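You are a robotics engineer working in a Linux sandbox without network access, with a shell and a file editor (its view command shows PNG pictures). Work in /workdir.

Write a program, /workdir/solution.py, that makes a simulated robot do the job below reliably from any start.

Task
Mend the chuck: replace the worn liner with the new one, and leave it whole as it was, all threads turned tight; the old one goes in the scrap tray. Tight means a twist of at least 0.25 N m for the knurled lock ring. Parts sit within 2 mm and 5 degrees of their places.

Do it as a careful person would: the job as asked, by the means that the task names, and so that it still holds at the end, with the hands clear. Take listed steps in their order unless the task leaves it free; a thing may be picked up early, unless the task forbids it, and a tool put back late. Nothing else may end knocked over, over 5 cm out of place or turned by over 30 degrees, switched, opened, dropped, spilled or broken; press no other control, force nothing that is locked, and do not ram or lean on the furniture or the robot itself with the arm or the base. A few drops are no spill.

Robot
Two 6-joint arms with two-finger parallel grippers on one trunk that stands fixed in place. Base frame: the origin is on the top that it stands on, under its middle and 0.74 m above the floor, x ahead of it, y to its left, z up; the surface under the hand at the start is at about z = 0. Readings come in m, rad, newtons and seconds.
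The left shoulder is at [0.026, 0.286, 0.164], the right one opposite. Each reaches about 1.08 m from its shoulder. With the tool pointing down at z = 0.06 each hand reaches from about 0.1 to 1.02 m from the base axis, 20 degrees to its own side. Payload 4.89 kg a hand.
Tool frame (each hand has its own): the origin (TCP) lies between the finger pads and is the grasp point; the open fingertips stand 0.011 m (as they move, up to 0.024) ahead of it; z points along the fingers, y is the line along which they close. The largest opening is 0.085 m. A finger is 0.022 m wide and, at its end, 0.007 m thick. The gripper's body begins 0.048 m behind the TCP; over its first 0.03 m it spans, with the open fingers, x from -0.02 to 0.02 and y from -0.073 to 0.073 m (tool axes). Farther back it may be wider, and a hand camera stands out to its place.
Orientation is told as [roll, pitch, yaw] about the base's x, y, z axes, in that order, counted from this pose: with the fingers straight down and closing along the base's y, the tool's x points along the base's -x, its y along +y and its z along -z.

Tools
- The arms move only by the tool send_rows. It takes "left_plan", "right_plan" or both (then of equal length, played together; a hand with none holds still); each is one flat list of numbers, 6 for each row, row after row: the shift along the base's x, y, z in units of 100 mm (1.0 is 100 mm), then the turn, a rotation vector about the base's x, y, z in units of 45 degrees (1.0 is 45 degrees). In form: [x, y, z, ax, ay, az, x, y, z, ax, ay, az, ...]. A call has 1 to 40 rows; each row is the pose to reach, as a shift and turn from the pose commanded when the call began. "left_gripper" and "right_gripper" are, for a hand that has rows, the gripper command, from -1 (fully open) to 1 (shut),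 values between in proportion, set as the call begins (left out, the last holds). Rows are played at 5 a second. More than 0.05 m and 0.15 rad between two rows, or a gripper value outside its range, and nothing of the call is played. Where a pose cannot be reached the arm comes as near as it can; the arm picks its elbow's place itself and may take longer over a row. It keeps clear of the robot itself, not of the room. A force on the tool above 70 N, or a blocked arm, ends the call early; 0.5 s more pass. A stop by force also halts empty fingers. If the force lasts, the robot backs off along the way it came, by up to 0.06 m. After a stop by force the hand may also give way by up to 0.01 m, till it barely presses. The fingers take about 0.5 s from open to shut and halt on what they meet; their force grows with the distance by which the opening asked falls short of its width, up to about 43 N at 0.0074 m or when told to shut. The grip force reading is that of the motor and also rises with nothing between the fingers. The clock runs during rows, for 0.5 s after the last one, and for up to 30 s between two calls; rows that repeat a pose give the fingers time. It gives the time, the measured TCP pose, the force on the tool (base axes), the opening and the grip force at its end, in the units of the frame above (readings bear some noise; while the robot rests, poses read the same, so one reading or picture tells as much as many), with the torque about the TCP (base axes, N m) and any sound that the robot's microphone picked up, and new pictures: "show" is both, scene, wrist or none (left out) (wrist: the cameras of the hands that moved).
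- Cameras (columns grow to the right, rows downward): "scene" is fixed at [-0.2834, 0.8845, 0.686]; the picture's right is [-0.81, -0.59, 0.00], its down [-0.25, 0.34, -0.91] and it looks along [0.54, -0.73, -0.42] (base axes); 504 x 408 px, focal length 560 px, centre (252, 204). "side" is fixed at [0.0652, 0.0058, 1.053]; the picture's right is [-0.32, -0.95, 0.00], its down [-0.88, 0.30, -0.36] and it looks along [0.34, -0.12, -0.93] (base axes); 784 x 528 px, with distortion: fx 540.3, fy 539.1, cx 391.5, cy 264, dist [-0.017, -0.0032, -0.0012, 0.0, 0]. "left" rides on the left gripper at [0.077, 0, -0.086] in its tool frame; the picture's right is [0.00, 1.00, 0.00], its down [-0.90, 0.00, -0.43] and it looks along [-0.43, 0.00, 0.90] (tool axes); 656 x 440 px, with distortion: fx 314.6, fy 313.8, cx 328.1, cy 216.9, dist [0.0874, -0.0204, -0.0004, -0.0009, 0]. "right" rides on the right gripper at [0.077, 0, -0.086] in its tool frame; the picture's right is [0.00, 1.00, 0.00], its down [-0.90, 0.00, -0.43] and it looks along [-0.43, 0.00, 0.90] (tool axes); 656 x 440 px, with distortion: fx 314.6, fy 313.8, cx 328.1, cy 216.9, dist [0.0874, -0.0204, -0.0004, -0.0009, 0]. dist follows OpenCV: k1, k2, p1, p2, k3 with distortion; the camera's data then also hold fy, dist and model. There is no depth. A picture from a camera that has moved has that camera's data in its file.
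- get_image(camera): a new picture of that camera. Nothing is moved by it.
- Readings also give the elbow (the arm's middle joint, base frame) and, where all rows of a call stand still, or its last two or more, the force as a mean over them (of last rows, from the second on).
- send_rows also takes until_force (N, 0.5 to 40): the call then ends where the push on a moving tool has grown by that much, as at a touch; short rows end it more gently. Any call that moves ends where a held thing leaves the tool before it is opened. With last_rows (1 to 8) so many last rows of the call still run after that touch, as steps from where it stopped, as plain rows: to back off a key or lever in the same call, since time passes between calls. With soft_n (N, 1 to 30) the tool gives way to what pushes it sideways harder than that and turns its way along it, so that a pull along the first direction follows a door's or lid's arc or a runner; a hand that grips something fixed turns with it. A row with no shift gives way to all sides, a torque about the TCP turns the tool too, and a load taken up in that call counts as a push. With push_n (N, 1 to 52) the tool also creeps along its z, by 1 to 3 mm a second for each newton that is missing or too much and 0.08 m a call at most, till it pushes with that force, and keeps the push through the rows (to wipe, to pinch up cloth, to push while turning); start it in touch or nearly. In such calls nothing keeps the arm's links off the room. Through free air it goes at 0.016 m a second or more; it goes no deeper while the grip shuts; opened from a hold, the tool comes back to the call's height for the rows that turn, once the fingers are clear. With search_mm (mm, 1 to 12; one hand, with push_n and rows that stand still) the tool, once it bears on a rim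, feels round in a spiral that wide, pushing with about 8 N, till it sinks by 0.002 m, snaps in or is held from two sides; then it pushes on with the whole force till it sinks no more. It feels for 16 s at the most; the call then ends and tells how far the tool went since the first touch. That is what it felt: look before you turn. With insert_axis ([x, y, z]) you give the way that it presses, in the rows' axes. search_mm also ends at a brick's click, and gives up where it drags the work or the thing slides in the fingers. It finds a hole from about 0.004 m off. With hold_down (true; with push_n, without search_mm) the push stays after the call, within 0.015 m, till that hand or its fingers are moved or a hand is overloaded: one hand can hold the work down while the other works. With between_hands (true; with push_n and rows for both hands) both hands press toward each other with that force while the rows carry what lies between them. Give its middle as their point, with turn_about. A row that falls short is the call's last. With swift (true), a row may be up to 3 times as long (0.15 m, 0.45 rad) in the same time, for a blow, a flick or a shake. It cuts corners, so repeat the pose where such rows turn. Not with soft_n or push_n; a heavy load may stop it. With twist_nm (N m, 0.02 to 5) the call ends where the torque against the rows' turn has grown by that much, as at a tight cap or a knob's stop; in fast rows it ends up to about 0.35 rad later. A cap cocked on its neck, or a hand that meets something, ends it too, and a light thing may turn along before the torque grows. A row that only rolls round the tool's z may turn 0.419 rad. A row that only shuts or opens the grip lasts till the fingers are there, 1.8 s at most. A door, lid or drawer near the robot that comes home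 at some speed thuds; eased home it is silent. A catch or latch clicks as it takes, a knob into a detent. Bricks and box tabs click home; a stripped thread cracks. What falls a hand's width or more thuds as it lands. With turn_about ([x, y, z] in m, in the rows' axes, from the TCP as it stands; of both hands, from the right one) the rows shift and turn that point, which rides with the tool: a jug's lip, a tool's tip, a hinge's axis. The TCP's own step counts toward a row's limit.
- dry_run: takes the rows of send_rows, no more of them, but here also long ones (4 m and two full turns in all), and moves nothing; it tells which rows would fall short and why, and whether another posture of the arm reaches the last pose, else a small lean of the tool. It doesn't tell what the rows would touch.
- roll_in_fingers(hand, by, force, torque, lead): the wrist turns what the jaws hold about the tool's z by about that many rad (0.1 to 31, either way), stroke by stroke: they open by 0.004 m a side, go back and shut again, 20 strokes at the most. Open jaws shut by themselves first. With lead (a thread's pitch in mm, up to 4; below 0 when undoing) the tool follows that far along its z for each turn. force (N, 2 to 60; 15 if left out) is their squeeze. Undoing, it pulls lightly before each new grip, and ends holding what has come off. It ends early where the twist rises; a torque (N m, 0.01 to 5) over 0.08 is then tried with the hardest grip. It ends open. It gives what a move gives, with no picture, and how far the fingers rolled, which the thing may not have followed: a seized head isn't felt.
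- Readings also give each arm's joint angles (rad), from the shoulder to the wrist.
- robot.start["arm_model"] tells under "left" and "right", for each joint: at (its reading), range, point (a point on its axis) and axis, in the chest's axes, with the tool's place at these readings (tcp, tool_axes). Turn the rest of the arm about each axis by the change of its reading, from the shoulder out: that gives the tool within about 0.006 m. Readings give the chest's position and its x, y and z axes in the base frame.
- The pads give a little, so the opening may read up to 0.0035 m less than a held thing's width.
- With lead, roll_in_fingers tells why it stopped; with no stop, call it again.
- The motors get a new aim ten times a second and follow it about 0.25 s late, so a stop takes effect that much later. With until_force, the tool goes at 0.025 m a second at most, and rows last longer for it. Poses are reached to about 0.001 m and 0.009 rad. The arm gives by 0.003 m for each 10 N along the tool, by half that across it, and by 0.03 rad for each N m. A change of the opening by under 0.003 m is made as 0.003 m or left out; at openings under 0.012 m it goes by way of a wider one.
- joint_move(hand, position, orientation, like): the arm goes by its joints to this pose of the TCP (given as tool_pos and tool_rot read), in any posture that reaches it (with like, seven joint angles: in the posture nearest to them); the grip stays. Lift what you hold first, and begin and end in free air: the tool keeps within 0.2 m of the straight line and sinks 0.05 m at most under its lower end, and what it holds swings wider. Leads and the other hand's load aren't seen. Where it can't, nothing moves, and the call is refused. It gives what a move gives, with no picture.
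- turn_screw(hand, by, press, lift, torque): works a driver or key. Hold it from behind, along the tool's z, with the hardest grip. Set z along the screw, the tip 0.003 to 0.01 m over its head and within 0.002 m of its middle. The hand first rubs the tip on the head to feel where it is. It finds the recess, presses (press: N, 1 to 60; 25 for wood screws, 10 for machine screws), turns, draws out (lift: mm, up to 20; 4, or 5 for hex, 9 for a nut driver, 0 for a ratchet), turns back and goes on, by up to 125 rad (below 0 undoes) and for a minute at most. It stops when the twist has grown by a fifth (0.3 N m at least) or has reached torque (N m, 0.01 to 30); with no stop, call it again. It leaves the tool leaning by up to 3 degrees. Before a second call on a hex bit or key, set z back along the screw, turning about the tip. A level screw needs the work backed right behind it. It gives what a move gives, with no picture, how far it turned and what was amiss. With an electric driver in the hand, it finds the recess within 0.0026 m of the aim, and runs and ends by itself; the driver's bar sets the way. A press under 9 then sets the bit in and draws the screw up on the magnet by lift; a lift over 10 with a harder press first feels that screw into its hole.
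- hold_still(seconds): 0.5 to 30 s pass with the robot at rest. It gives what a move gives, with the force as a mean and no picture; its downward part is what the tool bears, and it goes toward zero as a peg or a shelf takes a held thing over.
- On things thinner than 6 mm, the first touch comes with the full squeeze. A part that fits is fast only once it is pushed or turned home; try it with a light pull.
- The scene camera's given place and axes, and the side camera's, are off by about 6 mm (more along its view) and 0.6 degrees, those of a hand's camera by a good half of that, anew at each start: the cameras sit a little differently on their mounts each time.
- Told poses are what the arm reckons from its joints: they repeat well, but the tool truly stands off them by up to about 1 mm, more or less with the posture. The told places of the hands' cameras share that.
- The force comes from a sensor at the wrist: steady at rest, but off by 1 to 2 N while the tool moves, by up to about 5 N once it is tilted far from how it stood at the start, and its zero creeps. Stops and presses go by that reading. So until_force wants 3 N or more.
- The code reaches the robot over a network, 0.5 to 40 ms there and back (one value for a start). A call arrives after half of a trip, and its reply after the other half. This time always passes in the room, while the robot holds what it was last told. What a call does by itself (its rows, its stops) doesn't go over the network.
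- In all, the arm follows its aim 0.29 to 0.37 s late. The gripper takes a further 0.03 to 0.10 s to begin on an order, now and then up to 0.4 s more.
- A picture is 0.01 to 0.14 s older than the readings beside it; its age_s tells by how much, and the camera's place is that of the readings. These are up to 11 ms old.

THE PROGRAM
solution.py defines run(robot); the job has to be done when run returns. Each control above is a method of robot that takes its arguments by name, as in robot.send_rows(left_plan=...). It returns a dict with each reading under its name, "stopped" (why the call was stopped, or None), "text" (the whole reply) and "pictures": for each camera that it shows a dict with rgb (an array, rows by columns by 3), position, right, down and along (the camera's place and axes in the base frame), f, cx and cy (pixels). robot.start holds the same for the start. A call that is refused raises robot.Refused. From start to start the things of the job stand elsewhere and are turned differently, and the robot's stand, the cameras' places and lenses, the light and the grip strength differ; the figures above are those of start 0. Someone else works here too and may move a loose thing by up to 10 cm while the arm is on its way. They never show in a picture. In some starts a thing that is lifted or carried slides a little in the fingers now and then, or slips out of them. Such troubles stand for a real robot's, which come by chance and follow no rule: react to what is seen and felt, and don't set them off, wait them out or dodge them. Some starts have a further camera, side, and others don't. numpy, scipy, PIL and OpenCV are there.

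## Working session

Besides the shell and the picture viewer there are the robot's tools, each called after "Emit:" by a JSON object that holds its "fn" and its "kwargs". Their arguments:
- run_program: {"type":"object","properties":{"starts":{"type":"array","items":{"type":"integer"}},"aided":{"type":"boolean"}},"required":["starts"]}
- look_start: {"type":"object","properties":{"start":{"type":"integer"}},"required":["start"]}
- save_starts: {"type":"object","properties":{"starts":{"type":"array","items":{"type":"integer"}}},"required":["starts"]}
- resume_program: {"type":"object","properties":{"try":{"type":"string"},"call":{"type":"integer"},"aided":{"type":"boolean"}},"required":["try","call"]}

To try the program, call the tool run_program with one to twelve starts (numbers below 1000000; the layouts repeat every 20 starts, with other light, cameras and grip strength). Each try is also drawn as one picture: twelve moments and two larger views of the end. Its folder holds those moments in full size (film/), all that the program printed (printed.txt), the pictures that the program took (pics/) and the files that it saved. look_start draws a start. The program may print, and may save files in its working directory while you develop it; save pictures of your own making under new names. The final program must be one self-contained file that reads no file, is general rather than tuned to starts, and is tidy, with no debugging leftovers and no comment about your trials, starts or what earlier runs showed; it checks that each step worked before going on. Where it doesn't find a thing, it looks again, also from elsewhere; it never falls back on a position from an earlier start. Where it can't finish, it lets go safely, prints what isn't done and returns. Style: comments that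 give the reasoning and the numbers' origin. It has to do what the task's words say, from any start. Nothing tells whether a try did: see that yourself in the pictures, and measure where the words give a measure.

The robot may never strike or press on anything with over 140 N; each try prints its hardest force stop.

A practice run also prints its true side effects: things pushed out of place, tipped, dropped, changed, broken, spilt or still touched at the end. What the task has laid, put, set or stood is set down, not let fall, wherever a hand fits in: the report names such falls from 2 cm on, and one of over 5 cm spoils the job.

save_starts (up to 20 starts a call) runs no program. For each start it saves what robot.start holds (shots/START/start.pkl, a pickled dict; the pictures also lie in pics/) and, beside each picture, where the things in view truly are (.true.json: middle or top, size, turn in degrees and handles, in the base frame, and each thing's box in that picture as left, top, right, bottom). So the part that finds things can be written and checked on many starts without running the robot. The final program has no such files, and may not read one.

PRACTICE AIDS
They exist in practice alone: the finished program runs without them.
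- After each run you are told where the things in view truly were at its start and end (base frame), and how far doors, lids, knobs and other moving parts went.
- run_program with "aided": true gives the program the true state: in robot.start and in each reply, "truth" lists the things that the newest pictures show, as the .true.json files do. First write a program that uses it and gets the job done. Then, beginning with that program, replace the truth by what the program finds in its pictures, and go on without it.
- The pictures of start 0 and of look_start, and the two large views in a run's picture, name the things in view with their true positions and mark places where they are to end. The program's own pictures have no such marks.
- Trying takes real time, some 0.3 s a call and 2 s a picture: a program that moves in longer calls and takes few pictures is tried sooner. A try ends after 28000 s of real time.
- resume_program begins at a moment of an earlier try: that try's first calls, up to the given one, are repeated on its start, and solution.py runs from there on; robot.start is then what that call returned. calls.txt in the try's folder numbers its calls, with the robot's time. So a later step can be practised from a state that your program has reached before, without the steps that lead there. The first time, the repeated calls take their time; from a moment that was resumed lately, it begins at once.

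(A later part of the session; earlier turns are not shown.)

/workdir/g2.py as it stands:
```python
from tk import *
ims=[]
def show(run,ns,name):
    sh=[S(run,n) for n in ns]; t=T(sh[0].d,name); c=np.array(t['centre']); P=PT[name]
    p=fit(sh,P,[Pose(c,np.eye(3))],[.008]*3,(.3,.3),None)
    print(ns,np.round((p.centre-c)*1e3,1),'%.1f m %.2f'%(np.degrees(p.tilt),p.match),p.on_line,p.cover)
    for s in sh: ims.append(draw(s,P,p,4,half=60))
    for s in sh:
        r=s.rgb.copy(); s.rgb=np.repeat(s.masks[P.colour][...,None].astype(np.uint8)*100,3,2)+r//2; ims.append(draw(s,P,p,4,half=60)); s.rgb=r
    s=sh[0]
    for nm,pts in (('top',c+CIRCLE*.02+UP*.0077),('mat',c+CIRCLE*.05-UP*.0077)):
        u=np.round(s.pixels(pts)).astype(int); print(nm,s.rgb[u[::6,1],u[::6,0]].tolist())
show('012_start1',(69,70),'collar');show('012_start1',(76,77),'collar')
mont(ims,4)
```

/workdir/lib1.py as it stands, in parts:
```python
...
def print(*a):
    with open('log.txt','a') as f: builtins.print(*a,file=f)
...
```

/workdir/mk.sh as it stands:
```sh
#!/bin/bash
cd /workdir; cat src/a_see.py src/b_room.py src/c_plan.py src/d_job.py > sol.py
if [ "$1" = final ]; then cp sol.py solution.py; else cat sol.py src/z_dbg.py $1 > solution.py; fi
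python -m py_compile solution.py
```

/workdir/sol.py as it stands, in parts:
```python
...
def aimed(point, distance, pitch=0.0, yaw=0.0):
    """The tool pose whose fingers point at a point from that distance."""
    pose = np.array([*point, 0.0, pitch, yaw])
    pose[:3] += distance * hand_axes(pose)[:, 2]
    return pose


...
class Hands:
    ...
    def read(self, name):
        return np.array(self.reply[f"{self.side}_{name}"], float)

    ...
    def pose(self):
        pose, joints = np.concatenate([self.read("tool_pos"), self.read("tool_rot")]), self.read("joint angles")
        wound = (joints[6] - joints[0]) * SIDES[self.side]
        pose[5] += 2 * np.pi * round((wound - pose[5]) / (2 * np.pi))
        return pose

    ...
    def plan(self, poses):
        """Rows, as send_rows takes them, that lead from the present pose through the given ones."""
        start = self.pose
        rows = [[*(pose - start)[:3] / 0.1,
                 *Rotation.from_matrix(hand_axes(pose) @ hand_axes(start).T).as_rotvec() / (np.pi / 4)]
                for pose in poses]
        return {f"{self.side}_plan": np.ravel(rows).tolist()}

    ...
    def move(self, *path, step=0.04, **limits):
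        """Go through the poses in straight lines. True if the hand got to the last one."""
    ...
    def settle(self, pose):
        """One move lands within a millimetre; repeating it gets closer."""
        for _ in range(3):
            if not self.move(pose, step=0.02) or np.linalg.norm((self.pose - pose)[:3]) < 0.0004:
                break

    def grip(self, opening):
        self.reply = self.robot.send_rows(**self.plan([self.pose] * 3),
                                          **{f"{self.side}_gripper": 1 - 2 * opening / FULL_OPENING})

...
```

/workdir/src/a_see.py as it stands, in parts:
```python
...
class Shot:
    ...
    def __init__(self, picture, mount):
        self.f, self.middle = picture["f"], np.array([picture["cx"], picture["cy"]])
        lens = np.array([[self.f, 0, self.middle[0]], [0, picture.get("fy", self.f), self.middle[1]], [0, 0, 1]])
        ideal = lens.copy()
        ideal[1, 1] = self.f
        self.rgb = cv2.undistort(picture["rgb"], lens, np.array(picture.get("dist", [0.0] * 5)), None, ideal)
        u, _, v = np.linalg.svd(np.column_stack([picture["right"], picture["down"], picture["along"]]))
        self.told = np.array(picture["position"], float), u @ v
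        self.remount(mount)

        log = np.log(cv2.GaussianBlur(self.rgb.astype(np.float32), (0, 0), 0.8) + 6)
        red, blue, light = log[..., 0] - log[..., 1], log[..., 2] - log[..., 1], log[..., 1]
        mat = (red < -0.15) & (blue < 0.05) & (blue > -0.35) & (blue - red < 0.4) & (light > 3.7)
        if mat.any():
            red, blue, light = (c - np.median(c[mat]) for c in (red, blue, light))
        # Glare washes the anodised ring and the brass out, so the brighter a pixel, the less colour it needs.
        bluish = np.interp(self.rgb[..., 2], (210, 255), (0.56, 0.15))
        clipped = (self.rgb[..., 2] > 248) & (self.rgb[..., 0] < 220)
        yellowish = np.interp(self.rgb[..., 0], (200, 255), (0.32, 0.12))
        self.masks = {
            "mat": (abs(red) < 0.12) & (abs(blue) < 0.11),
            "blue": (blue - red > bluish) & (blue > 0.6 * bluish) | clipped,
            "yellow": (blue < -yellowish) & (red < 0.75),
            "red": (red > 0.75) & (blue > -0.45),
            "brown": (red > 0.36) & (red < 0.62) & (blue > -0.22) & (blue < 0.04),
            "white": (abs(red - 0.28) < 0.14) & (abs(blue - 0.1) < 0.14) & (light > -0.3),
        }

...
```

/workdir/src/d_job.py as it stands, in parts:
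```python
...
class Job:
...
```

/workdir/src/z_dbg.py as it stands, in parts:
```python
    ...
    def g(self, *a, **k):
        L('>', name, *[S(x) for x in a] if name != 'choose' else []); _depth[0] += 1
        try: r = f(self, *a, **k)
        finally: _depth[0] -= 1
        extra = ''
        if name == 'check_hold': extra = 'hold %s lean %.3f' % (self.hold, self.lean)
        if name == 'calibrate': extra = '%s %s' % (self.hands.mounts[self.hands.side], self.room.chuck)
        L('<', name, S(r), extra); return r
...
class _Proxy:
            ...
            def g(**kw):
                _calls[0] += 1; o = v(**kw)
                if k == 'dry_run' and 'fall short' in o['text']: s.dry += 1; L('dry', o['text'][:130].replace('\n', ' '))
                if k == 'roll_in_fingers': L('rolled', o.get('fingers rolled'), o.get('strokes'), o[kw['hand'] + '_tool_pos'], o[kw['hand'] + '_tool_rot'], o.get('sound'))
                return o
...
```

View /workdir/g.png

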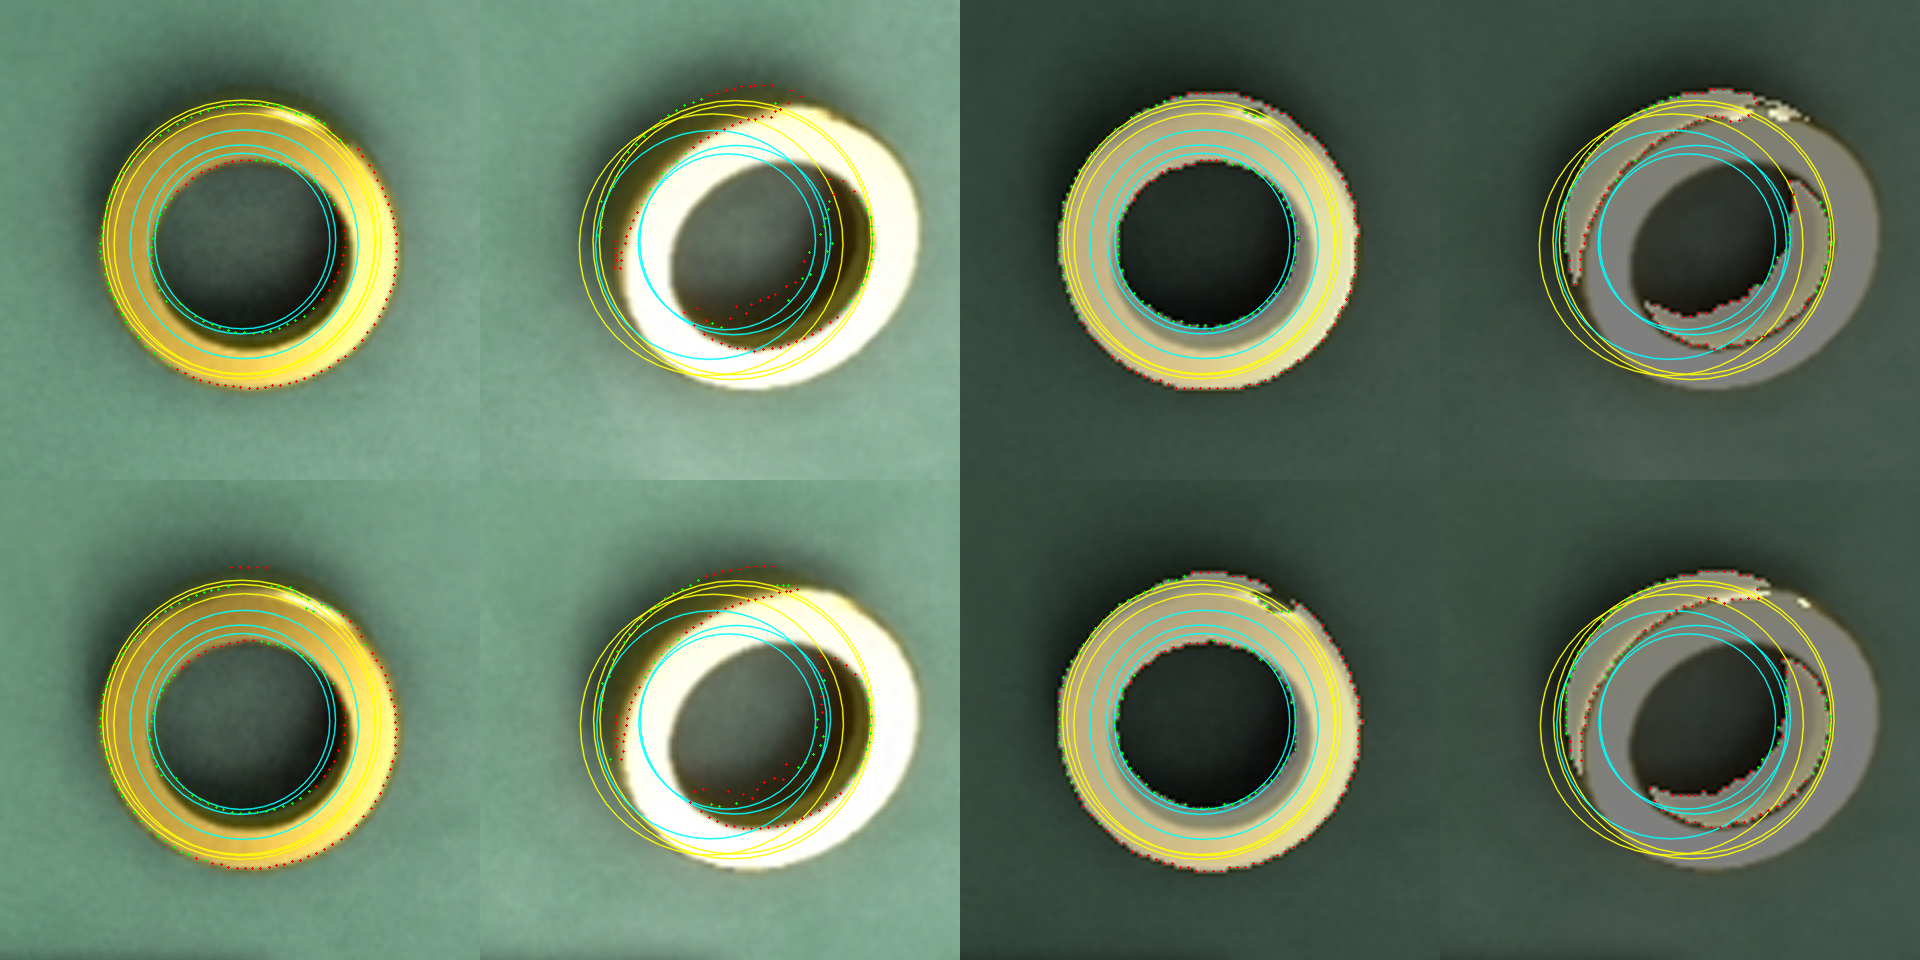

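```bash
cd /workdir && export OMP_NUM_THREADS=1 && python - <<'E'
s=open('src/a_see.py').read()
s=s.replace('''        clipped = (self.rgb[..., 2] > 248) & (self.rgb[..., 0] < 220)
''','''        burnt = self.rgb > 248
''').replace('''(blue > 0.6 * bluish) | clipped,''','''(blue > 0.6 * bluish) | burnt[..., 2] & (self.rgb[..., 0] < 230),''').replace('''(blue < -yellowish) & (red < 0.75),''','''(blue < -yellowish) & (red < 0.75) | burnt[..., 0] & burnt[..., 1],''')
open('src/a_see.py','w').write(s)
E
python g2.py | grep -v "^top\|^mat"; python - <<'E'
import cv2,glob,numpy as np
print(glob.glob('/workdir/start0/pics/*.png'))
a=cv2.imread('/workdir/start0/pics/000_scene.png'); 
b=cv2.imread('/workdir/runs/012_start0/s008.png'); c=cv2.imread('/workdir/runs/012_start0/s009.png')
cv2.imwrite('/workdir/g.png',np.hstack([cv2.resize(x[::-1,::-1],None,fx=1.5,fy=1.5,interpolation=cv2.INTER_CUBIC) for x in (b,c)]))
E
```

```text
(69, 70) [ 0.2  0.5 -1.8] 4.8 m 0.79 0.78675270396725 0.8123854891901795
(76, 77) [ 0.5  0.2 -0.9] 2.7 m 0.79 0.7870565233194714 0.8304093567251462
['/workdir/start0/pics/000_scene.png', '/workdir/start0/pics/000_left.png', '/workdir/start0/pics/000_right.png', '/workdir/start0/pics/000_side.png']
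```

View /workdir/g.png

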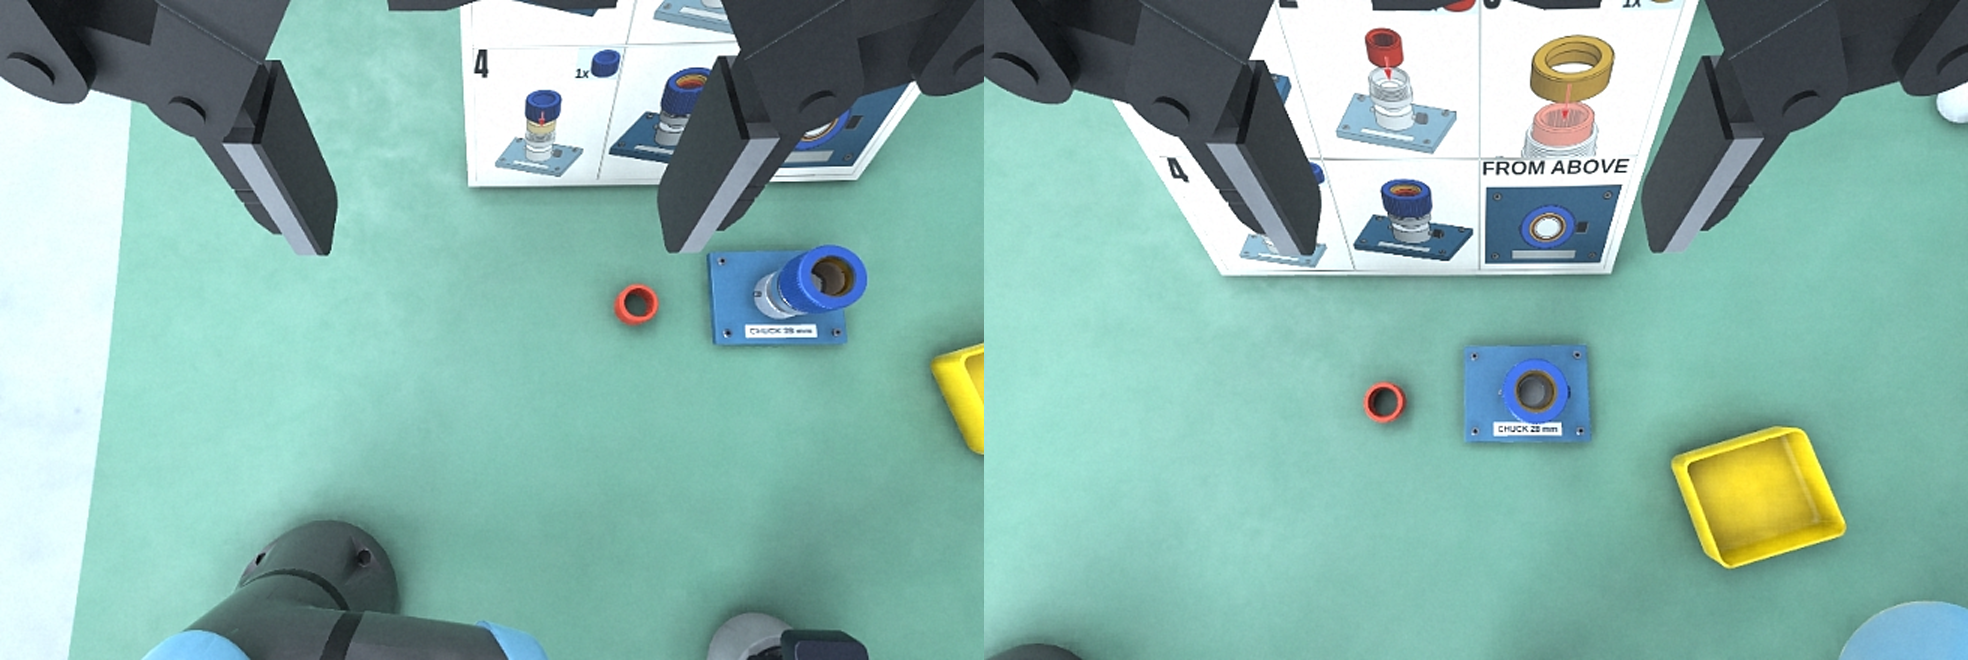

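```bash
cd /workdir && cat > src/x2.py <<'E'

def run(robot):
    j=Job(_Proxy(robot)); h=j.hands; h.side='right'
    def rep(tag,pic=False):
        t=[x for x in robot.get_image(camera='right')['truth'] if 'ring' in x['name']] if pic else ''
        print(tag,'yaw %.3f'%h.pose[5],'open %.4f'%h.opening,h.read('grasp_force'),'T',h.read('torque'),(h.reply['stopped'] or '')[:60],t and (t[0]['centre'],{k:v for k,v in t[0].items() if k in('yaw','turn','turned')}))
    rep('start',True)
    h.grip(0.0); rep('grip')
    p=h.pose
    for i in range(1,16):
        h.move(p+[0,0,0,0,0,0.006*i]); rep('back',i%5==0)
    for i in range(1,4):
        h.move(p+[0,0,0,0,0,0.1+0.1*i]); rep('back',i==3)
E
./mk.sh src/x2.py; sed -n 295,302p runs/012_start0/calls.txt | cut -c1-150
```

```text
295 470.5 s send_rows
296 471.6 s send_rows
297 541.0 s roll_in_fingers
298 542.1 s send_rows
299 568.5 s roll_in_fingers
300 569.8 s send_rows
301 571.1 s send_rows
302 571.2 s dry_run
```

Emit:
{"fn": "resume_program", "kwargs": {"try": "012_start0", "call": 299, "aided": true}}

```text
start 0: the program ran to its end; ended at 590 s after 24 calls; force stops 0; side effects: ck ring is still touched; picture: runs/013_start0/film.png
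truly, at the start (base frame, m): new liner middle [0.352, 0.097, 0.012], turned -57.0 degrees; brass collar middle [0.36, -0.05, 0.079], turned -90.0 degrees; knurled lock ring middle [0.36, -0.05, 0.075], turned -90.0 degrees; worn liner middle [0.36, -0.05, 0.07], turned -90.0 degrees; scrap tray top [0.263, -0.264, 0.004], turned -73.0 degrees; leaflet middle [0.586, 0.064, 0.133], turned -90.0 degrees; lotion bottle middle [0.67, -0.52, 0.072], turned -110.0 degrees; lotion bottle middle [0.71, -0.595, 0.072], turned -96.0 degrees; lotion bottle middle [0.64, -0.65, 0.072], turned -82.0 degrees
truly, at the end (base frame, m): new liner middle [0.36, -0.05, 0.07], turned -56.0 degrees; brass collar middle [0.36, -0.05, 0.078], turned -90.0 degrees; knurled lock ring middle [0.36, -0.05, 0.075], turned -160.0 degrees; worn liner middle [0.261, -0.264, 0.016], turned -90.0 degrees; scrap tray top [0.263, -0.264, 0.004], turned -73.0 degrees; leaflet middle [0.586, 0.064, 0.133], turned -90.0 degrees; scrap tray middle [0.263, -0.264, 0.018], turned -73.0 degrees
start yaw -0.832 open 0.0705 0.0 T [ 0.08 -0.11 -0.02] the twist at the wrist rose to the torque asked for ([0.36, -0.05, 0.075], {'yaw': 177.0})
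grip yaw -0.832 open 0.0560 42.6 T [ 0.5  -0.75 -0.03]  
back yaw -0.825 open 0.0560 42.3 T [-0.42  0.5  -0.05]  
back yaw -0.825 open 0.0560 43.0 T [ 0.51 -0.73 -0.06]  
back yaw -0.814 open 0.0560 42.7 T [-0.27  0.53 -0.07]  
back yaw -0.806 open 0.0560 42.4 T [-0.06 -0.04 -0.04]  
back yaw -0.806 open 0.0560 42.1 T [ 0.02  0.01 -0.06]  ([0.36, -0.05, 0.075], {'yaw': 178.0})
back yaw -0.792 open 0.0560 42.7 T [ 0.04 -0.49 -0.04]  
back yaw -0.792 open 0.0560 42.9 T [-0.02  0.1  -0.02]  
back yaw -0.785 open 0.0560 42.5 T [-0.36  0.37 -0.04]  
back yaw -0.776 open 0.0560 42.3 T [ 0.64 -0.61  0.01]  
back yaw -0.768 open 0.0560 42.5 T [-0.41  0.51 -0.05]  ([0.36, -0.05, 0.075], {'yaw': -179.0})
back yaw -0.768 open 0.0560 41.9 T [ 0.49 -0.71 -0.05]  
back yaw -0.761 open 0.0560 42.8 T [-0.2   0.54 -0.07]  
back yaw -0.754 open 0.0560 42.1 T [ 0.32 -0.56 -0.05]  
back yaw -0.745 open 0.0560 42.9 T [ 0.21 -0.45  0.  ]  
back yaw -0.745 open 0.0560 42.4 T [-0.5   0.42 -0.04]  ([0.36, -0.05, 0.075], {'yaw': -178.0})
back yaw -0.634 open 0.0560 42.5 T [ 0.46 -0.51 -0.06]  
back yaw -0.532 open 0.0560 42.4 T [ 0.24 -0.36 -0.05]  
back yaw -0.435 open 0.0560 42.0 T [ 0.19 -0.4  -0.06]  ([0.36, -0.05, 0.075], {'yaw': -160.0})
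```

```bash
cd /workdir && cat > src/x2.py <<'E'

def run(robot):
    j=Job(_Proxy(robot)); h=j.hands; h.side='left'
    def rep(tag,pic=False):
        t=[x for x in robot.get_image(camera=h.side)['truth'] if 'ring' in x['name']] if pic else ''
        print(tag,'yaw %.3f z %.4f'%(h.pose[5],h.pose[2]),'T',h.read('torque'),'Fz',h.read('contact_force')[2],(h.reply['stopped'] or '')[:60],h.reply.get('sound') or '',t and (t[0]['centre'][2],t[0]['yaw']))
    def go(p):
        h.reply=robot.send_rows(**h.plan([p]*4))
    rep('start',True)
    h.grip(0.0); rep('grip')
    p=h.pose
    A=list(np.arange(1,9)*0.01)+[.1,.13,.16,.2,.25,.3,.4,.5]
    for i,a in enumerate(A):
        go(p+[0,0,0,0,0,a]); rep('back',i%8==7)
    for i,a in enumerate([.4,.3,.2,.15,.1,.05,0,-.05,-.1,-.15,-.2,-.25,-.3]):
        go(p+[0,0,0,0,0,a]); rep('fwd',i%6==0)
        if abs(h.read('torque')[2])>0.9: break
    for i in range(1,9):
        go(p+[0,0,0,0,0,a+.015*i]); rep('back',i==8)
E
./mk.sh src/x2.py
```

```text
(no output)
```

Emit:
{"fn": "resume_program", "kwargs": {"try": "012_start0", "call": 43, "aided": true}}

```text
start 0: the program ran to its end; ended at 139 s after 45 calls; force stops 0; side effects: ck ring is still touched; picture: runs/014_start0/film.png
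truly, at the start (base frame, m): new liner middle [0.352, 0.097, 0.012], turned -57.0 degrees; brass collar middle [0.36, -0.05, 0.079], turned -90.0 degrees; knurled lock ring middle [0.36, -0.05, 0.075], turned -90.0 degrees; worn liner middle [0.36, -0.05, 0.07], turned -90.0 degrees; scrap tray top [0.263, -0.264, 0.004], turned -73.0 degrees; leaflet middle [0.586, 0.064, 0.133], turned -90.0 degrees; lotion bottle middle [0.67, -0.52, 0.072], turned -110.0 degrees; lotion bottle middle [0.71, -0.595, 0.072], turned -96.0 degrees; lotion bottle middle [0.64, -0.65, 0.072], turned -82.0 degrees
truly, at the end (base frame, m): new liner middle [0.352, 0.097, 0.012], turned -57.0 degrees; brass collar middle [0.36, -0.05, 0.079], turned -90.0 degrees; knurled lock ring middle [0.36, -0.05, 0.075], turned -101.0 degrees; worn liner middle [0.36, -0.05, 0.07], turned -90.0 degrees; scrap tray top [0.263, -0.264, 0.004], turned -73.0 degrees; scrap tray middle [0.263, -0.264, 0.018], turned -73.0 degrees; leaflet middle [0.586, 0.064, 0.133], turned -90.0 degrees; lotion bottle middle [0.67, -0.52, 0.072], turned -110.0 degrees; lotion bottle middle [0.64, -0.65, 0.072], turned -82.0 degrees
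start yaw -0.003 z 0.0828 T [-0.01 -0.01  0.  ] Fz 0.5   (0.075, -90.0)
grip yaw -0.003 z 0.0833 T [ 0.09  0.09 -0.02] Fz 4.9   
back yaw 0.004 z 0.0833 T [ 0.15  0.13 -0.04] Fz 4.4   
back yaw 0.021 z 0.0833 T [ 0.13  0.07 -0.05] Fz 1.9   
back yaw 0.023 z 0.0833 T [-0.23 -0.24 -0.01] Fz 2.9   
back yaw 0.039 z 0.0833 T [ 0.05  0.08 -0.04] Fz 6.2   
back yaw 0.046 z 0.0833 T [ 0.11  0.09 -0.05] Fz 3.4   
back yaw 0.054 z 0.0833 T [-0.14 -0.17 -0.04] Fz 4.6   
back yaw 0.072 z 0.0832 T [0.42 0.13 0.03] Fz 4.4   
back yaw 0.072 z 0.0832 T [-0.14 -0.08 -0.02] Fz 5.5   (0.075, -86.0)
back yaw 0.098 z 0.0832 T [-0.23 -0.21 -0.05] Fz 0.6   
back yaw 0.131 z 0.0832 T [-0.11  0.03  0.03] Fz 2.8   
back yaw 0.159 z 0.0833 T [-0.74 -0.26 -0.06] Fz 0.2   
back yaw 0.194 z 0.0833 T [-0.69 -0.37 -0.06] Fz 0.4   
back yaw 0.248 z 0.0833 T [-0.59 -0.32 -0.05] Fz -0.2   
back yaw 0.297 z 0.0833 T [-0.75 -0.25 -0.03] Fz 0.2   
back yaw 0.394 z 0.0833 T [-0.65 -0.44 -0.04] Fz -0.2   
back yaw 0.499 z 0.0833 T [-0.13  0.01 -0.03] Fz 3.4   (0.076, -61.0)
fwd yaw 0.398 z 0.0832 T [-0.65 -0.43 -0.02] Fz 0.4   (0.076, -67.0)
fwd yaw 0.297 z 0.0832 T [-0.64 -0.33 -0.02] Fz 2.2   
fwd yaw 0.197 z 0.0832 T [-0.3   0.03 -0.01] Fz 1.7   
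fwd yaw 0.144 z 0.0831 T [-0.78 -0.22 -0.06] Fz 0.2   
fwd yaw 0.099 z 0.0831 T [0.28 0.16 0.02] Fz -0.3   
fwd yaw 0.047 z 0.0831 T [-0.66 -0.1  -0.07] Fz -0.5   
fwd yaw -0.001 z 0.0831 T [-0.43  0.21  0.16] Fz -0.4   (0.075, -90.0)
fwd yaw -0.054 z 0.0832 T [-0.78 -0.01  0.06] Fz 0.1   
fwd yaw -0.100 z 0.0832 T [-0.49 -0.18  0.03] Fz -0.3   
fwd yaw -0.150 z 0.0831 T [-0.54 -0.15  0.09] Fz -0.1   
fwd yaw -0.202 z 0.0831 T [-0.19  0.03  0.03] Fz -0.9   
fwd yaw -0.255 z 0.0832 T [-0.52 -0.1   0.12] Fz -2.9   
fwd yaw -0.304 z 0.0831 T [-0.28  0.21  0.17] Fz -1.9   (0.075, -107.0)
back yaw -0.297 z 0.0832 T [-0.58 -0.04 -0.07] Fz -0.7   
back yaw -0.272 z 0.0832 T [-0.8   0.19  0.06] Fz 0.2   
back yaw -0.256 z 0.0833 T [ 0.22 -0.11 -0.22] Fz -2.6   
back yaw -0.246 z 0.0833 T [ 0.24 -0.16 -0.04] Fz 0.1   
back yaw -0.232 z 0.0833 T [-0.13 -0.16 -0.1 ] Fz -1.6   
back yaw -0.209 z 0.0833 T [ 0.18 -0.05 -0.12] Fz -0.8   
back yaw -0.195 z 0.0833 T [-0.17  0.01 -0.1 ] Fz -1.0   
back yaw -0.185 z 0.0833 T [ 0.21  0.14 -0.09] Fz -0.1   (0.075, -101.0)
```

```bash
cd /workdir && cat > src/x2.py <<'E'

def run(robot):
    j=Job(_Proxy(robot)); h=j.hands; h.side='right'
    print([k for k in robot.start.keys()]); print(robot.start['text'][:1500])
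    def rep(tag,pic=False):
        t=[x for x in robot.get_image(camera=h.side)['truth'] if 'ring' in x['name']] if pic else ''
        T=[h.read('torque')]
        for i in range(3):
            h.reply=robot.hold_still(seconds=0.5); T.append(h.read('torque'))
        print(tag,'yaw %.3f z %.4f'%(h.pose[5],h.pose[2]),'Tz',np.array(T)[:,2],'Txy',T[-1][:2],'F',h.read('contact_force'),t and (t[0]['centre'][2],t[0]['yaw']))
    def go(p):
        h.reply=robot.send_rows(**h.plan([p]*3))
    rep('start',True)
    h.grip(0.0); rep('grip')
    p=h.pose
    for i in range(1,22):
        a=-0.1*i
        go(p+[0,0,0,0,0,a]); rep('fwd',i%4==0)
        if abs(h.read('torque')[2])>0.6: break
    for i in range(1,7):
        go(p+[0,0,0,0,0,a+.03*i]); rep('back',i==6)
E
./mk.sh src/x2.py
```

```text
(no output)
```

Emit:
{"fn": "resume_program", "kwargs": {"try": "012_start0", "call": 299, "aided": true}}

```text
start 0: the program ran to its end; ended at 619 s after 50 calls; force stops 0; side effects: ck ring is still touched; picture: runs/015_start0/film.png
truly, at the start (base frame, m): new liner middle [0.352, 0.097, 0.012], turned -57.0 degrees; brass collar middle [0.36, -0.05, 0.079], turned -90.0 degrees; knurled lock ring middle [0.36, -0.05, 0.075], turned -90.0 degrees; worn liner middle [0.36, -0.05, 0.07], turned -90.0 degrees; scrap tray top [0.263, -0.264, 0.004], turned -73.0 degrees; leaflet middle [0.586, 0.064, 0.133], turned -90.0 degrees; lotion bottle middle [0.67, -0.52, 0.072], turned -110.0 degrees; lotion bottle middle [0.71, -0.595, 0.072], turned -96.0 degrees; lotion bottle middle [0.64, -0.65, 0.072], turned -82.0 degrees
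truly, at the end (base frame, m): new liner middle [0.36, -0.05, 0.07], turned -57.0 degrees; brass collar middle [0.36, -0.05, 0.078], turned -90.0 degrees; knurled lock ring middle [0.36, -0.05, 0.075], turned 165.0 degrees; worn liner middle [0.261, -0.264, 0.016], turned -90.0 degrees; scrap tray top [0.263, -0.264, 0.004], turned -73.0 degrees; leaflet middle [0.586, 0.064, 0.133], turned -90.0 degrees; scrap tray middle [0.263, -0.264, 0.018], turned -73.0 degrees
['stopped', 'text', 't', 'left_tool_pos', 'left_tool_rot', 'left_contact_force', 'left_mean force', 'left_torque', 'left_gripper_width', 'left_grasp_force', 'left_joint angles', 'left_elbow', 'right_tool_pos', 'right_tool_rot', 'right_contact_force', 'right_mean force', 'right_torque', 'right_gripper_width', 'right_grasp_force', 'right_joint angles', 'right_elbow', 'chest position', 'chest axes', 'fingers rolled', 'strokes', 'truth', 'pictures', 'arm_model']
t: 568.5
left_tool_pos: [0.3804, 0.5002, 0.3799]
left_tool_rot: [-0.003, -0.003, 0.002]
left_contact_force: [-0.1, -0.4, 0.1]
left_mean force: [-0.1, -0.5, 0.12]
left_torque: [0.05, -0.02, 0.0]
left_gripper_width: 0.0644
left_grasp_force: 0.0
left_joint angles: [-0.667, -0.447, 0.0, 1.826, 1.381, 1.567, -0.663]
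left_elbow: [-0.0802, 0.3011, 0.5469]
right_tool_pos: [0.3594, -0.0496, 0.0858]
right_tool_rot: [0.0, -0.003, -0.832]
right_contact_force: [-0.6, -0.6, 0.1]
right_mean force: [-0.72, -0.37, 0.03]
right_torque: [0.08, -0.11, -0.02]
right_gripper_width: 0.0705
right_grasp_force: 0.0
right_joint angles: [0.607, 0.145, 0.0, 2.142, 2.286, 1.574, 1.44]
right_elbow: [0.106, -0.379, 0.5848]
chest position: [0.0, -0.0, 0.164]
chest axes: [[1.0, 0.0, 0.0], [0.0, 1.0, 0.0], [0.0, 0.0, 1.0]]
fingers rolled: 2.199
strokes: 3
stopped: the twist at the wrist rose to the torque asked for
start yaw -0.832 z 0.0858 Tz [-0.02 -0.01 -0.01 -0.01] Txy [ 0.04 -0.12] F [-0.6 -0.3  0.1] (0.075, 177.0)
grip yaw -0.834 z 0.0860 Tz [-0.03  0.   -0.05 -0.05] Txy [-0.19  0.38] F [-4.1 -3.1  5.4] 
fwd yaw -0.935 z 0.0858 Tz [ 0.06  0.01 -0.02 -0.04] Txy [-0.32  0.41] F [ 2.6  1.7 -0.2] 
fwd yaw -1.035 z 0.0856 Tz [ 0.04 -0.02 -0.01 -0.07] Txy [ 0.43 -0.41] F [ 3.   1.4 -1.1] 
fwd yaw -1.131 z 0.0857 Tz [0.27 0.17 0.17 0.03] Txy [ 0.29 -0.3 ] F [ 3.7  1.4 -3.1] 
fwd yaw -1.211 z 0.0860 Tz [1.15 0.95 0.81 0.69] Txy [ 0.14 -0.69] F [-3.2 -0.8 -0.1] (0.075, 159.0)
back yaw -1.210 z 0.0863 Tz [0.76 0.37 0.56 0.54] Txy [-0.09  0.63] F [2.2 1.1 1.6] 
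back yaw -1.189 z 0.0862 Tz [0.02 0.22 0.1  0.1 ] Txy [ 0.   -0.42] F [ 1.6 -0.5  1.9] 
back yaw -1.148 z 0.0862 Tz [-0.54 -0.03  0.   -0.08] Txy [ 0.38 -0.84] F [ 4.1 -0.8 -0.2] 
back yaw -1.114 z 0.0862 Tz [-0.18  0.08  0.03 -0.02] Txy [ 0.31 -0.67] F [ 2.1 -5.2  2.8] 
back yaw -1.081 z 0.0861 Tz [-0.02 -0.06  0.02  0.01] Txy [-0.46  0.31] F [ 5.1 -4.2  5.1] 
back yaw -1.056 z 0.0860 Tz [-0.04  0.03 -0.02 -0.07] Txy [ 0.38 -0.78] F [ 4.6 -5.6  2.1] (0.075, 165.0)
```

```bash
cd /workdir && cat > src/x2.py <<'E'

def run(robot):
    j=Job(_Proxy(robot)); h=j.hands; h.side='right' if robot.start['t']>300 else 'left'
    def truth():
        t=[x for x in robot.get_image(camera=h.side)['truth'] if 'ring' in x['name']]; return t[0]['yaw']
    def go(a,tw,n=10):
        p=h.pose
        h.reply=robot.send_rows(**h.plan([p+[0,0,0,0,0,a*(i+1)/n] for i in range(n)]),twist_nm=tw)
        print('by %.2f limit %.2f -> moved %.3f total %.3f'%(a,tw,h.pose[5]-p[5],h.pose[5]-y0),'Tz',h.read('torque')[2],(h.reply['stopped'] or '')[:130],'ring',truth())
        return h.reply['stopped']
    print(truth()); h.grip(0.0); y0=h.pose[5]
    for tw in (0.1,0.15,0.2,0.25,0.3,0.4,0.5):
        if not go(0.15,tw,5): break
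    go(0.6,1.0)
    for tw in (0.1,0.15,0.2,0.25,0.3,0.4,0.5,0.6):
        go(-1.0,tw,25)
E
./mk.sh src/x2.py
```

```text
(no output)
```

Emit:
{"fn": "resume_program", "kwargs": {"try": "012_start0", "call": 299, "aided": true}}

```text
start 0: the program ran to its end; ended at 596 s after 24 calls; force stops 0; side effects: ck ring is still touched; picture: runs/016_start0/film.png
truly, at the start (base frame, m): new liner middle [0.352, 0.097, 0.012], turned -57.0 degrees; brass collar middle [0.36, -0.05, 0.079], turned -90.0 degrees; knurled lock ring middle [0.36, -0.05, 0.075], turned -90.0 degrees; worn liner middle [0.36, -0.05, 0.07], turned -90.0 degrees; scrap tray top [0.263, -0.264, 0.004], turned -73.0 degrees; leaflet middle [0.586, 0.064, 0.133], turned -90.0 degrees; lotion bottle middle [0.67, -0.52, 0.072], turned -110.0 degrees; lotion bottle middle [0.71, -0.595, 0.072], turned -96.0 degrees; lotion bottle middle [0.64, -0.65, 0.072], turned -82.0 degrees
truly, at the end (base frame, m): new liner middle [0.36, -0.05, 0.07], turned -58.0 degrees; brass collar middle [0.36, -0.05, 0.078], turned -92.0 degrees; knurled lock ring middle [0.36, -0.05, 0.075], turned 125.0 degrees; worn liner middle [0.261, -0.264, 0.016], turned -90.0 degrees; scrap tray top [0.263, -0.264, 0.004], turned -73.0 degrees; leaflet middle [0.586, 0.064, 0.133], turned -90.0 degrees; scrap tray middle [0.263, -0.264, 0.018], turned -73.0 degrees
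177.0
by 0.15 limit 0.10 -> moved 0.014 total 0.014 Tz 0.05 stopped in row 3 (right hand): the torque grew by the amount asked; the commanded pose is now the measured one ring 177.0
by 0.15 limit 0.15 -> moved 0.141 total 0.155 Tz -0.06  ring -174.0
by 0.60 limit 1.00 -> moved 0.606 total 0.761 Tz 0.03  ring -140.0
by -1.00 limit 0.10 -> moved -0.109 total 0.652 Tz -0.14 stopped in row 4 (right hand): the torque grew by the amount asked; the commanded pose is now the measured one ring -146.0
by -1.00 limit 0.15 -> moved -0.265 total 0.387 Tz -0.11 stopped in row 9 (right hand): the torque grew by the amount asked; the commanded pose is now the measured one ring -161.0
by -1.00 limit 0.20 -> moved -0.993 total -0.606 Tz 0.07  ring 143.0
by -1.00 limit 0.25 -> moved -0.032 total -0.638 Tz -0.23 stopped in row 3 (right hand): the torque grew by the amount asked; the commanded pose is now the measured one ring 141.0
by -1.00 limit 0.30 -> moved -0.204 total -0.842 Tz -0.2 stopped in row 7 (right hand): the torque grew by the amount asked; the commanded pose is now the measured one ring 129.0
by -1.00 limit 0.40 -> moved -0.070 total -0.912 Tz -0.17 stopped in row 3 (right hand): the torque grew by the amount asked; the commanded pose is now the measured one ring 125.0
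by -1.00 limit 0.50 -> moved -0.014 total -0.926 Tz -0.37 stopped in row 3 (right hand): the torque grew by the amount asked; the commanded pose is now the measured one ring 125.0
by -1.00 limit 0.60 -> moved -0.007 total -0.933 Tz 0.08 stopped in row 3 (right hand): the torque grew by the amount asked; the commanded pose is now the measured one ring 125.0
```

Emit:
{"fn": "resume_program", "kwargs": {"try": "012_start0", "call": 43, "aided": true}}

```text
start 0: the program ran to its end; ended at 115 s after 22 calls; force stops 0; side effects: ck ring is still touched; picture: runs/017_start0/film.png
truly, at the start (base frame, m): new liner middle [0.352, 0.097, 0.012], turned -57.0 degrees; brass collar middle [0.36, -0.05, 0.079], turned -90.0 degrees; knurled lock ring middle [0.36, -0.05, 0.075], turned -90.0 degrees; worn liner middle [0.36, -0.05, 0.07], turned -90.0 degrees; scrap tray top [0.263, -0.264, 0.004], turned -73.0 degrees; leaflet middle [0.586, 0.064, 0.133], turned -90.0 degrees; lotion bottle middle [0.67, -0.52, 0.072], turned -110.0 degrees; lotion bottle middle [0.71, -0.595, 0.072], turned -96.0 degrees; lotion bottle middle [0.64, -0.65, 0.072], turned -82.0 degrees
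truly, at the end (base frame, m): new liner middle [0.352, 0.097, 0.012], turned -57.0 degrees; brass collar middle [0.36, -0.05, 0.078], turned -90.0 degrees; knurled lock ring middle [0.36, -0.05, 0.075], turned 162.0 degrees; worn liner middle [0.36, -0.05, 0.07], turned -90.0 degrees; scrap tray top [0.263, -0.264, 0.004], turned -73.0 degrees; leaflet middle [0.586, 0.064, 0.133], turned -90.0 degrees; scrap tray middle [0.263, -0.264, 0.018], turned -73.0 degrees; lotion bottle middle [0.67, -0.52, 0.072], turned -110.0 degrees; lotion bottle middle [0.64, -0.65, 0.072], turned -82.0 degrees
-90.0
by 0.15 limit 0.10 -> moved 0.152 total 0.152 Tz -0.07  ring -81.0
by 0.60 limit 1.00 -> moved 0.596 total 0.748 Tz -0.04  ring -47.0
by -1.00 limit 0.10 -> moved -0.998 total -0.250 Tz 0.06  ring -104.0
by -1.00 limit 0.15 -> moved -0.997 total -1.247 Tz 0.13  ring -161.0
by -1.00 limit 0.20 -> moved -0.134 total -1.381 Tz -0.24 stopped in row 5 (left hand): the torque grew by the amount asked; the commanded pose is now the measured one ring -169.0
by -1.00 limit 0.25 -> moved -0.538 total -1.919 Tz -0.28 stopped in row 16 (left hand): the torque grew by the amount asked; the commanded pose is now the measured one ring 162.0
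by -1.00 limit 0.30 -> moved -0.035 total -1.954 Tz -0.75 stopped in row 3 (left hand): the torque grew by the amount asked; the commanded pose is now the measured one ring 162.0
by -1.00 limit 0.40 -> moved -0.038 total -1.992 Tz -0.57 stopped in row 4 (left hand): the torque grew by the amount asked; the commanded pose is now the measured one ring 162.0
by -1.00 limit 0.50 -> moved -0.159 total -2.151 Tz -0.36 stopped in row 7 (left hand): the torque grew by the amount asked; the commanded pose is now the measured one ring 162.0
by -1.00 limit 0.60 -> moved -0.017 total -2.168 Tz -0.31 stopped in row 3 (left hand): the torque grew by the amount asked; the commanded pose is now the measured one ring 162.0
```

```bash
cd /workdir && cat > src/x2.py <<'E'

def run(robot):
    j=Job(_Proxy(robot)); h=j.hands; h.side='right' if robot.start['t']>300 else 'left'
    def truth():
        t=robot.get_image(camera=h.side)['truth']; return [(x['name'][-6:],x['centre'][2],x['yaw']) for x in t if x['name'][-4:] in('ring','llar','iner') and x['centre'][2]>.05]
    print(truth()); print([x for x in robot.start['truth'] if 'ring' in x['name']])
    for tq in (0.3,0.3,0.3,0.5,0.5,0.5,0.5,0.8,0.8):
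        t0=h.reply['t']
        h.reply=r=robot.roll_in_fingers(hand=h.side,by=6,force=40,torque=tq,lead=2)
        print(tq,'rolled',r['fingers rolled'],r['strokes'],'%.0f s'%(r['t']-t0),h.pose[[2,5]],r['text'].split('strokes')[-1].replace('\n',' ')[:130],truth())
E
./mk.sh src/x2.py
```

```text
(no output)
```

Emit:
{"fn": "resume_program", "kwargs": {"try": "012_start0", "call": 299, "aided": true}}

```text
start 0: the program ran to its end; ended at 692 s after 19 calls; force stops 0; side effects: none; picture: runs/018_start0/film.png
truly, at the start (base frame, m): new liner middle [0.352, 0.097, 0.012], turned -57.0 degrees; brass collar middle [0.36, -0.05, 0.079], turned -90.0 degrees; knurled lock ring middle [0.36, -0.05, 0.075], turned -90.0 degrees; worn liner middle [0.36, -0.05, 0.07], turned -90.0 degrees; scrap tray top [0.263, -0.264, 0.004], turned -73.0 degrees; leaflet middle [0.586, 0.064, 0.133], turned -90.0 degrees; lotion bottle middle [0.67, -0.52, 0.072], turned -110.0 degrees; lotion bottle middle [0.71, -0.595, 0.072], turned -96.0 degrees; lotion bottle middle [0.64, -0.65, 0.072], turned -82.0 degrees
truly, at the end (base frame, m): new liner middle [0.36, -0.05, 0.07], turned -58.0 degrees; brass collar middle [0.36, -0.05, 0.078], turned -92.0 degrees; knurled lock ring middle [0.36, -0.05, 0.075], turned 125.0 degrees; worn liner middle [0.261, -0.264, 0.016], turned -90.0 degrees; scrap tray top [0.263, -0.264, 0.004], turned -73.0 degrees; leaflet middle [0.586, 0.064, 0.133], turned -90.0 degrees; scrap tray middle [0.263, -0.264, 0.018], turned -73.0 degrees
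[(' liner', 0.07, -56.0), ('collar', 0.078, -90.0), ('k ring', 0.075, 177.0)]
[{'name': 'knurled lock ring', 'centre': [0.36, -0.05, 0.075], 'size': [0.058, 0.058, 0.03], 'yaw': 177.0, 'tilt': 0, 'foot_top_z': [0.06, 0.09]}]
0.3 rolled 0.0 2 13 s [ 0.0862 -1.007 ] : 2 stopped: the twist at the wrist rose to the torque asked for [(' liner', 0.07, -57.0), ('collar', 0.078, -90.0), ('k ring', 0.075, 166.0)]
0.3 rolled 0.087 2 12 s [ 0.0865 -1.157 ] : 2 stopped: the twist at the wrist rose to the torque asked for [(' liner', 0.07, -56.0), ('collar', 0.078, -90.0), ('k ring', 0.075, 157.0)]
0.3 rolled 0.0 2 12 s [ 0.087 -1.197] : 2 stopped: the twist at the wrist rose to the torque asked for [(' liner', 0.07, -57.0), ('collar', 0.078, -90.0), ('k ring', 0.075, 156.0)]
0.5 rolled 0.0 2 12 s [ 0.0877 -1.232 ] : 2 stopped: the twist at the wrist rose to the torque asked for [(' liner', 0.07, -57.0), ('collar', 0.078, -91.0), ('k ring', 0.075, 154.0)]
0.5 rolled 0.087 2 13 s [ 0.0882 -1.368 ] : 2 stopped: the twist at the wrist rose to the torque asked for [(' liner', 0.07, -57.0), ('collar', 0.078, -91.0), ('k ring', 0.075, 146.0)]
0.5 rolled 0.0 2 13 s [ 0.0885 -1.469 ] : 2 stopped: the twist at the wrist rose to the torque asked for [(' liner', 0.07, -57.0), ('collar', 0.078, -91.0), ('k ring', 0.075, 141.0)]
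0.5 rolled 0.122 2 23 s [0.0887 1.473 ] : 2 stopped: the twist at the wrist rose to the torque asked for [(' liner', 0.07, -58.0), ('collar', 0.078, -92.0), ('k ring', 0.075, 129.0)]
0.8 rolled 0.0 2 13 s [0.0887 1.379 ] : 2 stopped: the twist at the wrist rose to the torque asked for [(' liner', 0.07, -58.0), ('collar', 0.078, -92.0), ('k ring', 0.075, 125.0)]
0.8 rolled 0.0 2 12 s [0.089 1.365] : 2 stopped: the twist at the wrist rose to the torque asked for [(' liner', 0.07, -58.0), ('collar', 0.078, -92.0), ('k ring', 0.075, 125.0)]
```

Emit:
{"fn": "resume_program", "kwargs": {"try": "012_start0", "call": 43, "aided": true}}

```text
start 0: the program ran to its end; ended at 197 s after 19 calls; force stops 0; side effects: none; picture: runs/019_start0/film.png
truly, at the start (base frame, m): new liner middle [0.352, 0.097, 0.012], turned -57.0 degrees; brass collar middle [0.36, -0.05, 0.079], turned -90.0 degrees; knurled lock ring middle [0.36, -0.05, 0.075], turned -90.0 degrees; worn liner middle [0.36, -0.05, 0.07], turned -90.0 degrees; scrap tray top [0.263, -0.264, 0.004], turned -73.0 degrees; leaflet middle [0.586, 0.064, 0.133], turned -90.0 degrees; lotion bottle middle [0.67, -0.52, 0.072], turned -110.0 degrees; lotion bottle middle [0.71, -0.595, 0.072], turned -96.0 degrees; lotion bottle middle [0.64, -0.65, 0.072], turned -82.0 degrees
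truly, at the end (base frame, m): new liner middle [0.352, 0.097, 0.012], turned -57.0 degrees; brass collar middle [0.36, -0.051, 0.078], turned -87.0 degrees; knurled lock ring middle [0.36, -0.05, 0.075], turned -151.0 degrees; worn liner middle [0.36, -0.05, 0.07], turned -88.0 degrees; scrap tray top [0.263, -0.264, 0.004], turned -73.0 degrees; leaflet middle [0.586, 0.064, 0.133], turned -90.0 degrees; scrap tray middle [0.263, -0.264, 0.018], turned -73.0 degrees; lotion bottle middle [0.67, -0.52, 0.072], turned -110.0 degrees; lotion bottle middle [0.64, -0.65, 0.072], turned -82.0 degrees
[('collar', 0.079, -90.0), ('k ring', 0.075, -90.0), (' liner', 0.07, -90.0)]
[{'name': 'knurled lock ring', 'centre': [0.36, -0.05, 0.075], 'size': [0.058, 0.058, 0.03], 'yaw': -90.0, 'tilt': 0, 'foot_top_z': [0.06, 0.09]}]
0.3 rolled 0.75 2 15 s [ 0.0828 -0.044 ] : 2 stopped: the twist at the wrist rose to the torque asked for [('collar', 0.078, -90.0), ('k ring', 0.075, -148.0), (' liner', 0.07, -90.0)]
0.3 rolled 0.087 2 13 s [ 0.0837 -0.241 ] : 2 stopped: the twist at the wrist rose to the torque asked for [('collar', 0.078, -90.0), ('k ring', 0.075, -149.0), (' liner', 0.07, -90.0)]
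0.3 rolled 0.0 2 12 s [ 0.0838 -0.288 ] : 2 stopped: the twist at the wrist rose to the torque asked for [('collar', 0.078, -89.0), ('k ring', 0.075, -151.0), (' liner', 0.07, -90.0)]
0.5 rolled 0.0 2 13 s [ 0.084 -0.288] : 2 stopped: the twist at the wrist rose to the torque asked for [('collar', 0.078, -89.0), ('k ring', 0.075, -151.0), (' liner', 0.07, -89.0)]
0.5 rolled 0.0 2 12 s [ 0.0842 -0.291 ] : 2 stopped: the twist at the wrist rose to the torque asked for [('collar', 0.078, -89.0), ('k ring', 0.075, -151.0), (' liner', 0.07, -89.0)]
0.5 rolled 0.0 2 12 s [ 0.0847 -0.293 ] : 2 stopped: the twist at the wrist rose to the torque asked for [('collar', 0.078, -88.0), ('k ring', 0.075, -151.0), (' liner', 0.07, -89.0)]
0.5 rolled 0.0 2 13 s [ 0.0849 -0.293 ] : 2 stopped: the twist at the wrist rose to the torque asked for [('collar', 0.078, -87.0), ('k ring', 0.075, -151.0), (' liner', 0.07, -88.0)]
0.8 rolled 0.0 2 12 s [ 0.085 -0.3  ] : 2 stopped: the twist at the wrist rose to the torque asked for [('collar', 0.078, -87.0), ('k ring', 0.075, -151.0), (' liner', 0.07, -88.0)]
0.8 rolled 0.0 2 12 s [ 0.0851 -0.302 ] : 2 stopped: the twist at the wrist rose to the torque asked for [('collar', 0.078, -87.0), ('k ring', 0.075, -151.0), (' liner', 0.07, -88.0)]
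```

```bash
cd /workdir && tail -4 runs/018_start0/calls.txt; cat > src/x2.py <<'E'

def run(robot):
    j=Job(_Proxy(robot)); h=j.hands; h.side='right'
    def truth():
        t=robot.get_image(camera=h.side)['truth']; return [(x['name'][-6:],x['centre'][2],x['yaw']) for x in t if x['name'][-4:] in('ring','llar')]
    def go(a,tw,n=10):
        p=h.pose
        h.reply=robot.send_rows(**h.plan([p+[0,0,0,0,0,a*(i+1)/n] for i in range(n)]),twist_nm=tw)
        print('by %.2f limit %.2f -> moved %.3f total %.3f'%(a,tw,h.pose[5]-p[5],h.pose[5]-y0),'T',h.read('torque'),'stop' if h.reply['stopped'] else '',truth())
        return h.reply['stopped']
    print(truth()); h.settle(aimed((.3595,-.0494,0),.083,0,h.pose[5]))
    h.grip(0.0535); print(h.opening,h.read('grasp_force'))
    for i in range(5): h.reply=robot.hold_still(seconds=.5); print(h.read('torque'),h.read('contact_force'))
    y0=h.pose[5]
    for tw in (0.05,0.1,0.15,0.2,0.25,0.3,0.4,0.5):
        if not go(0.15,tw,5): break
    go(0.3,0.1,10);go(0.3,0.1,10)
E
./mk.sh src/x2.py
```

```text
315 679.9 s roll_in_fingers
316 679.9 s get_image
317 692.4 s roll_in_fingers
318 692.4 s get_image
```

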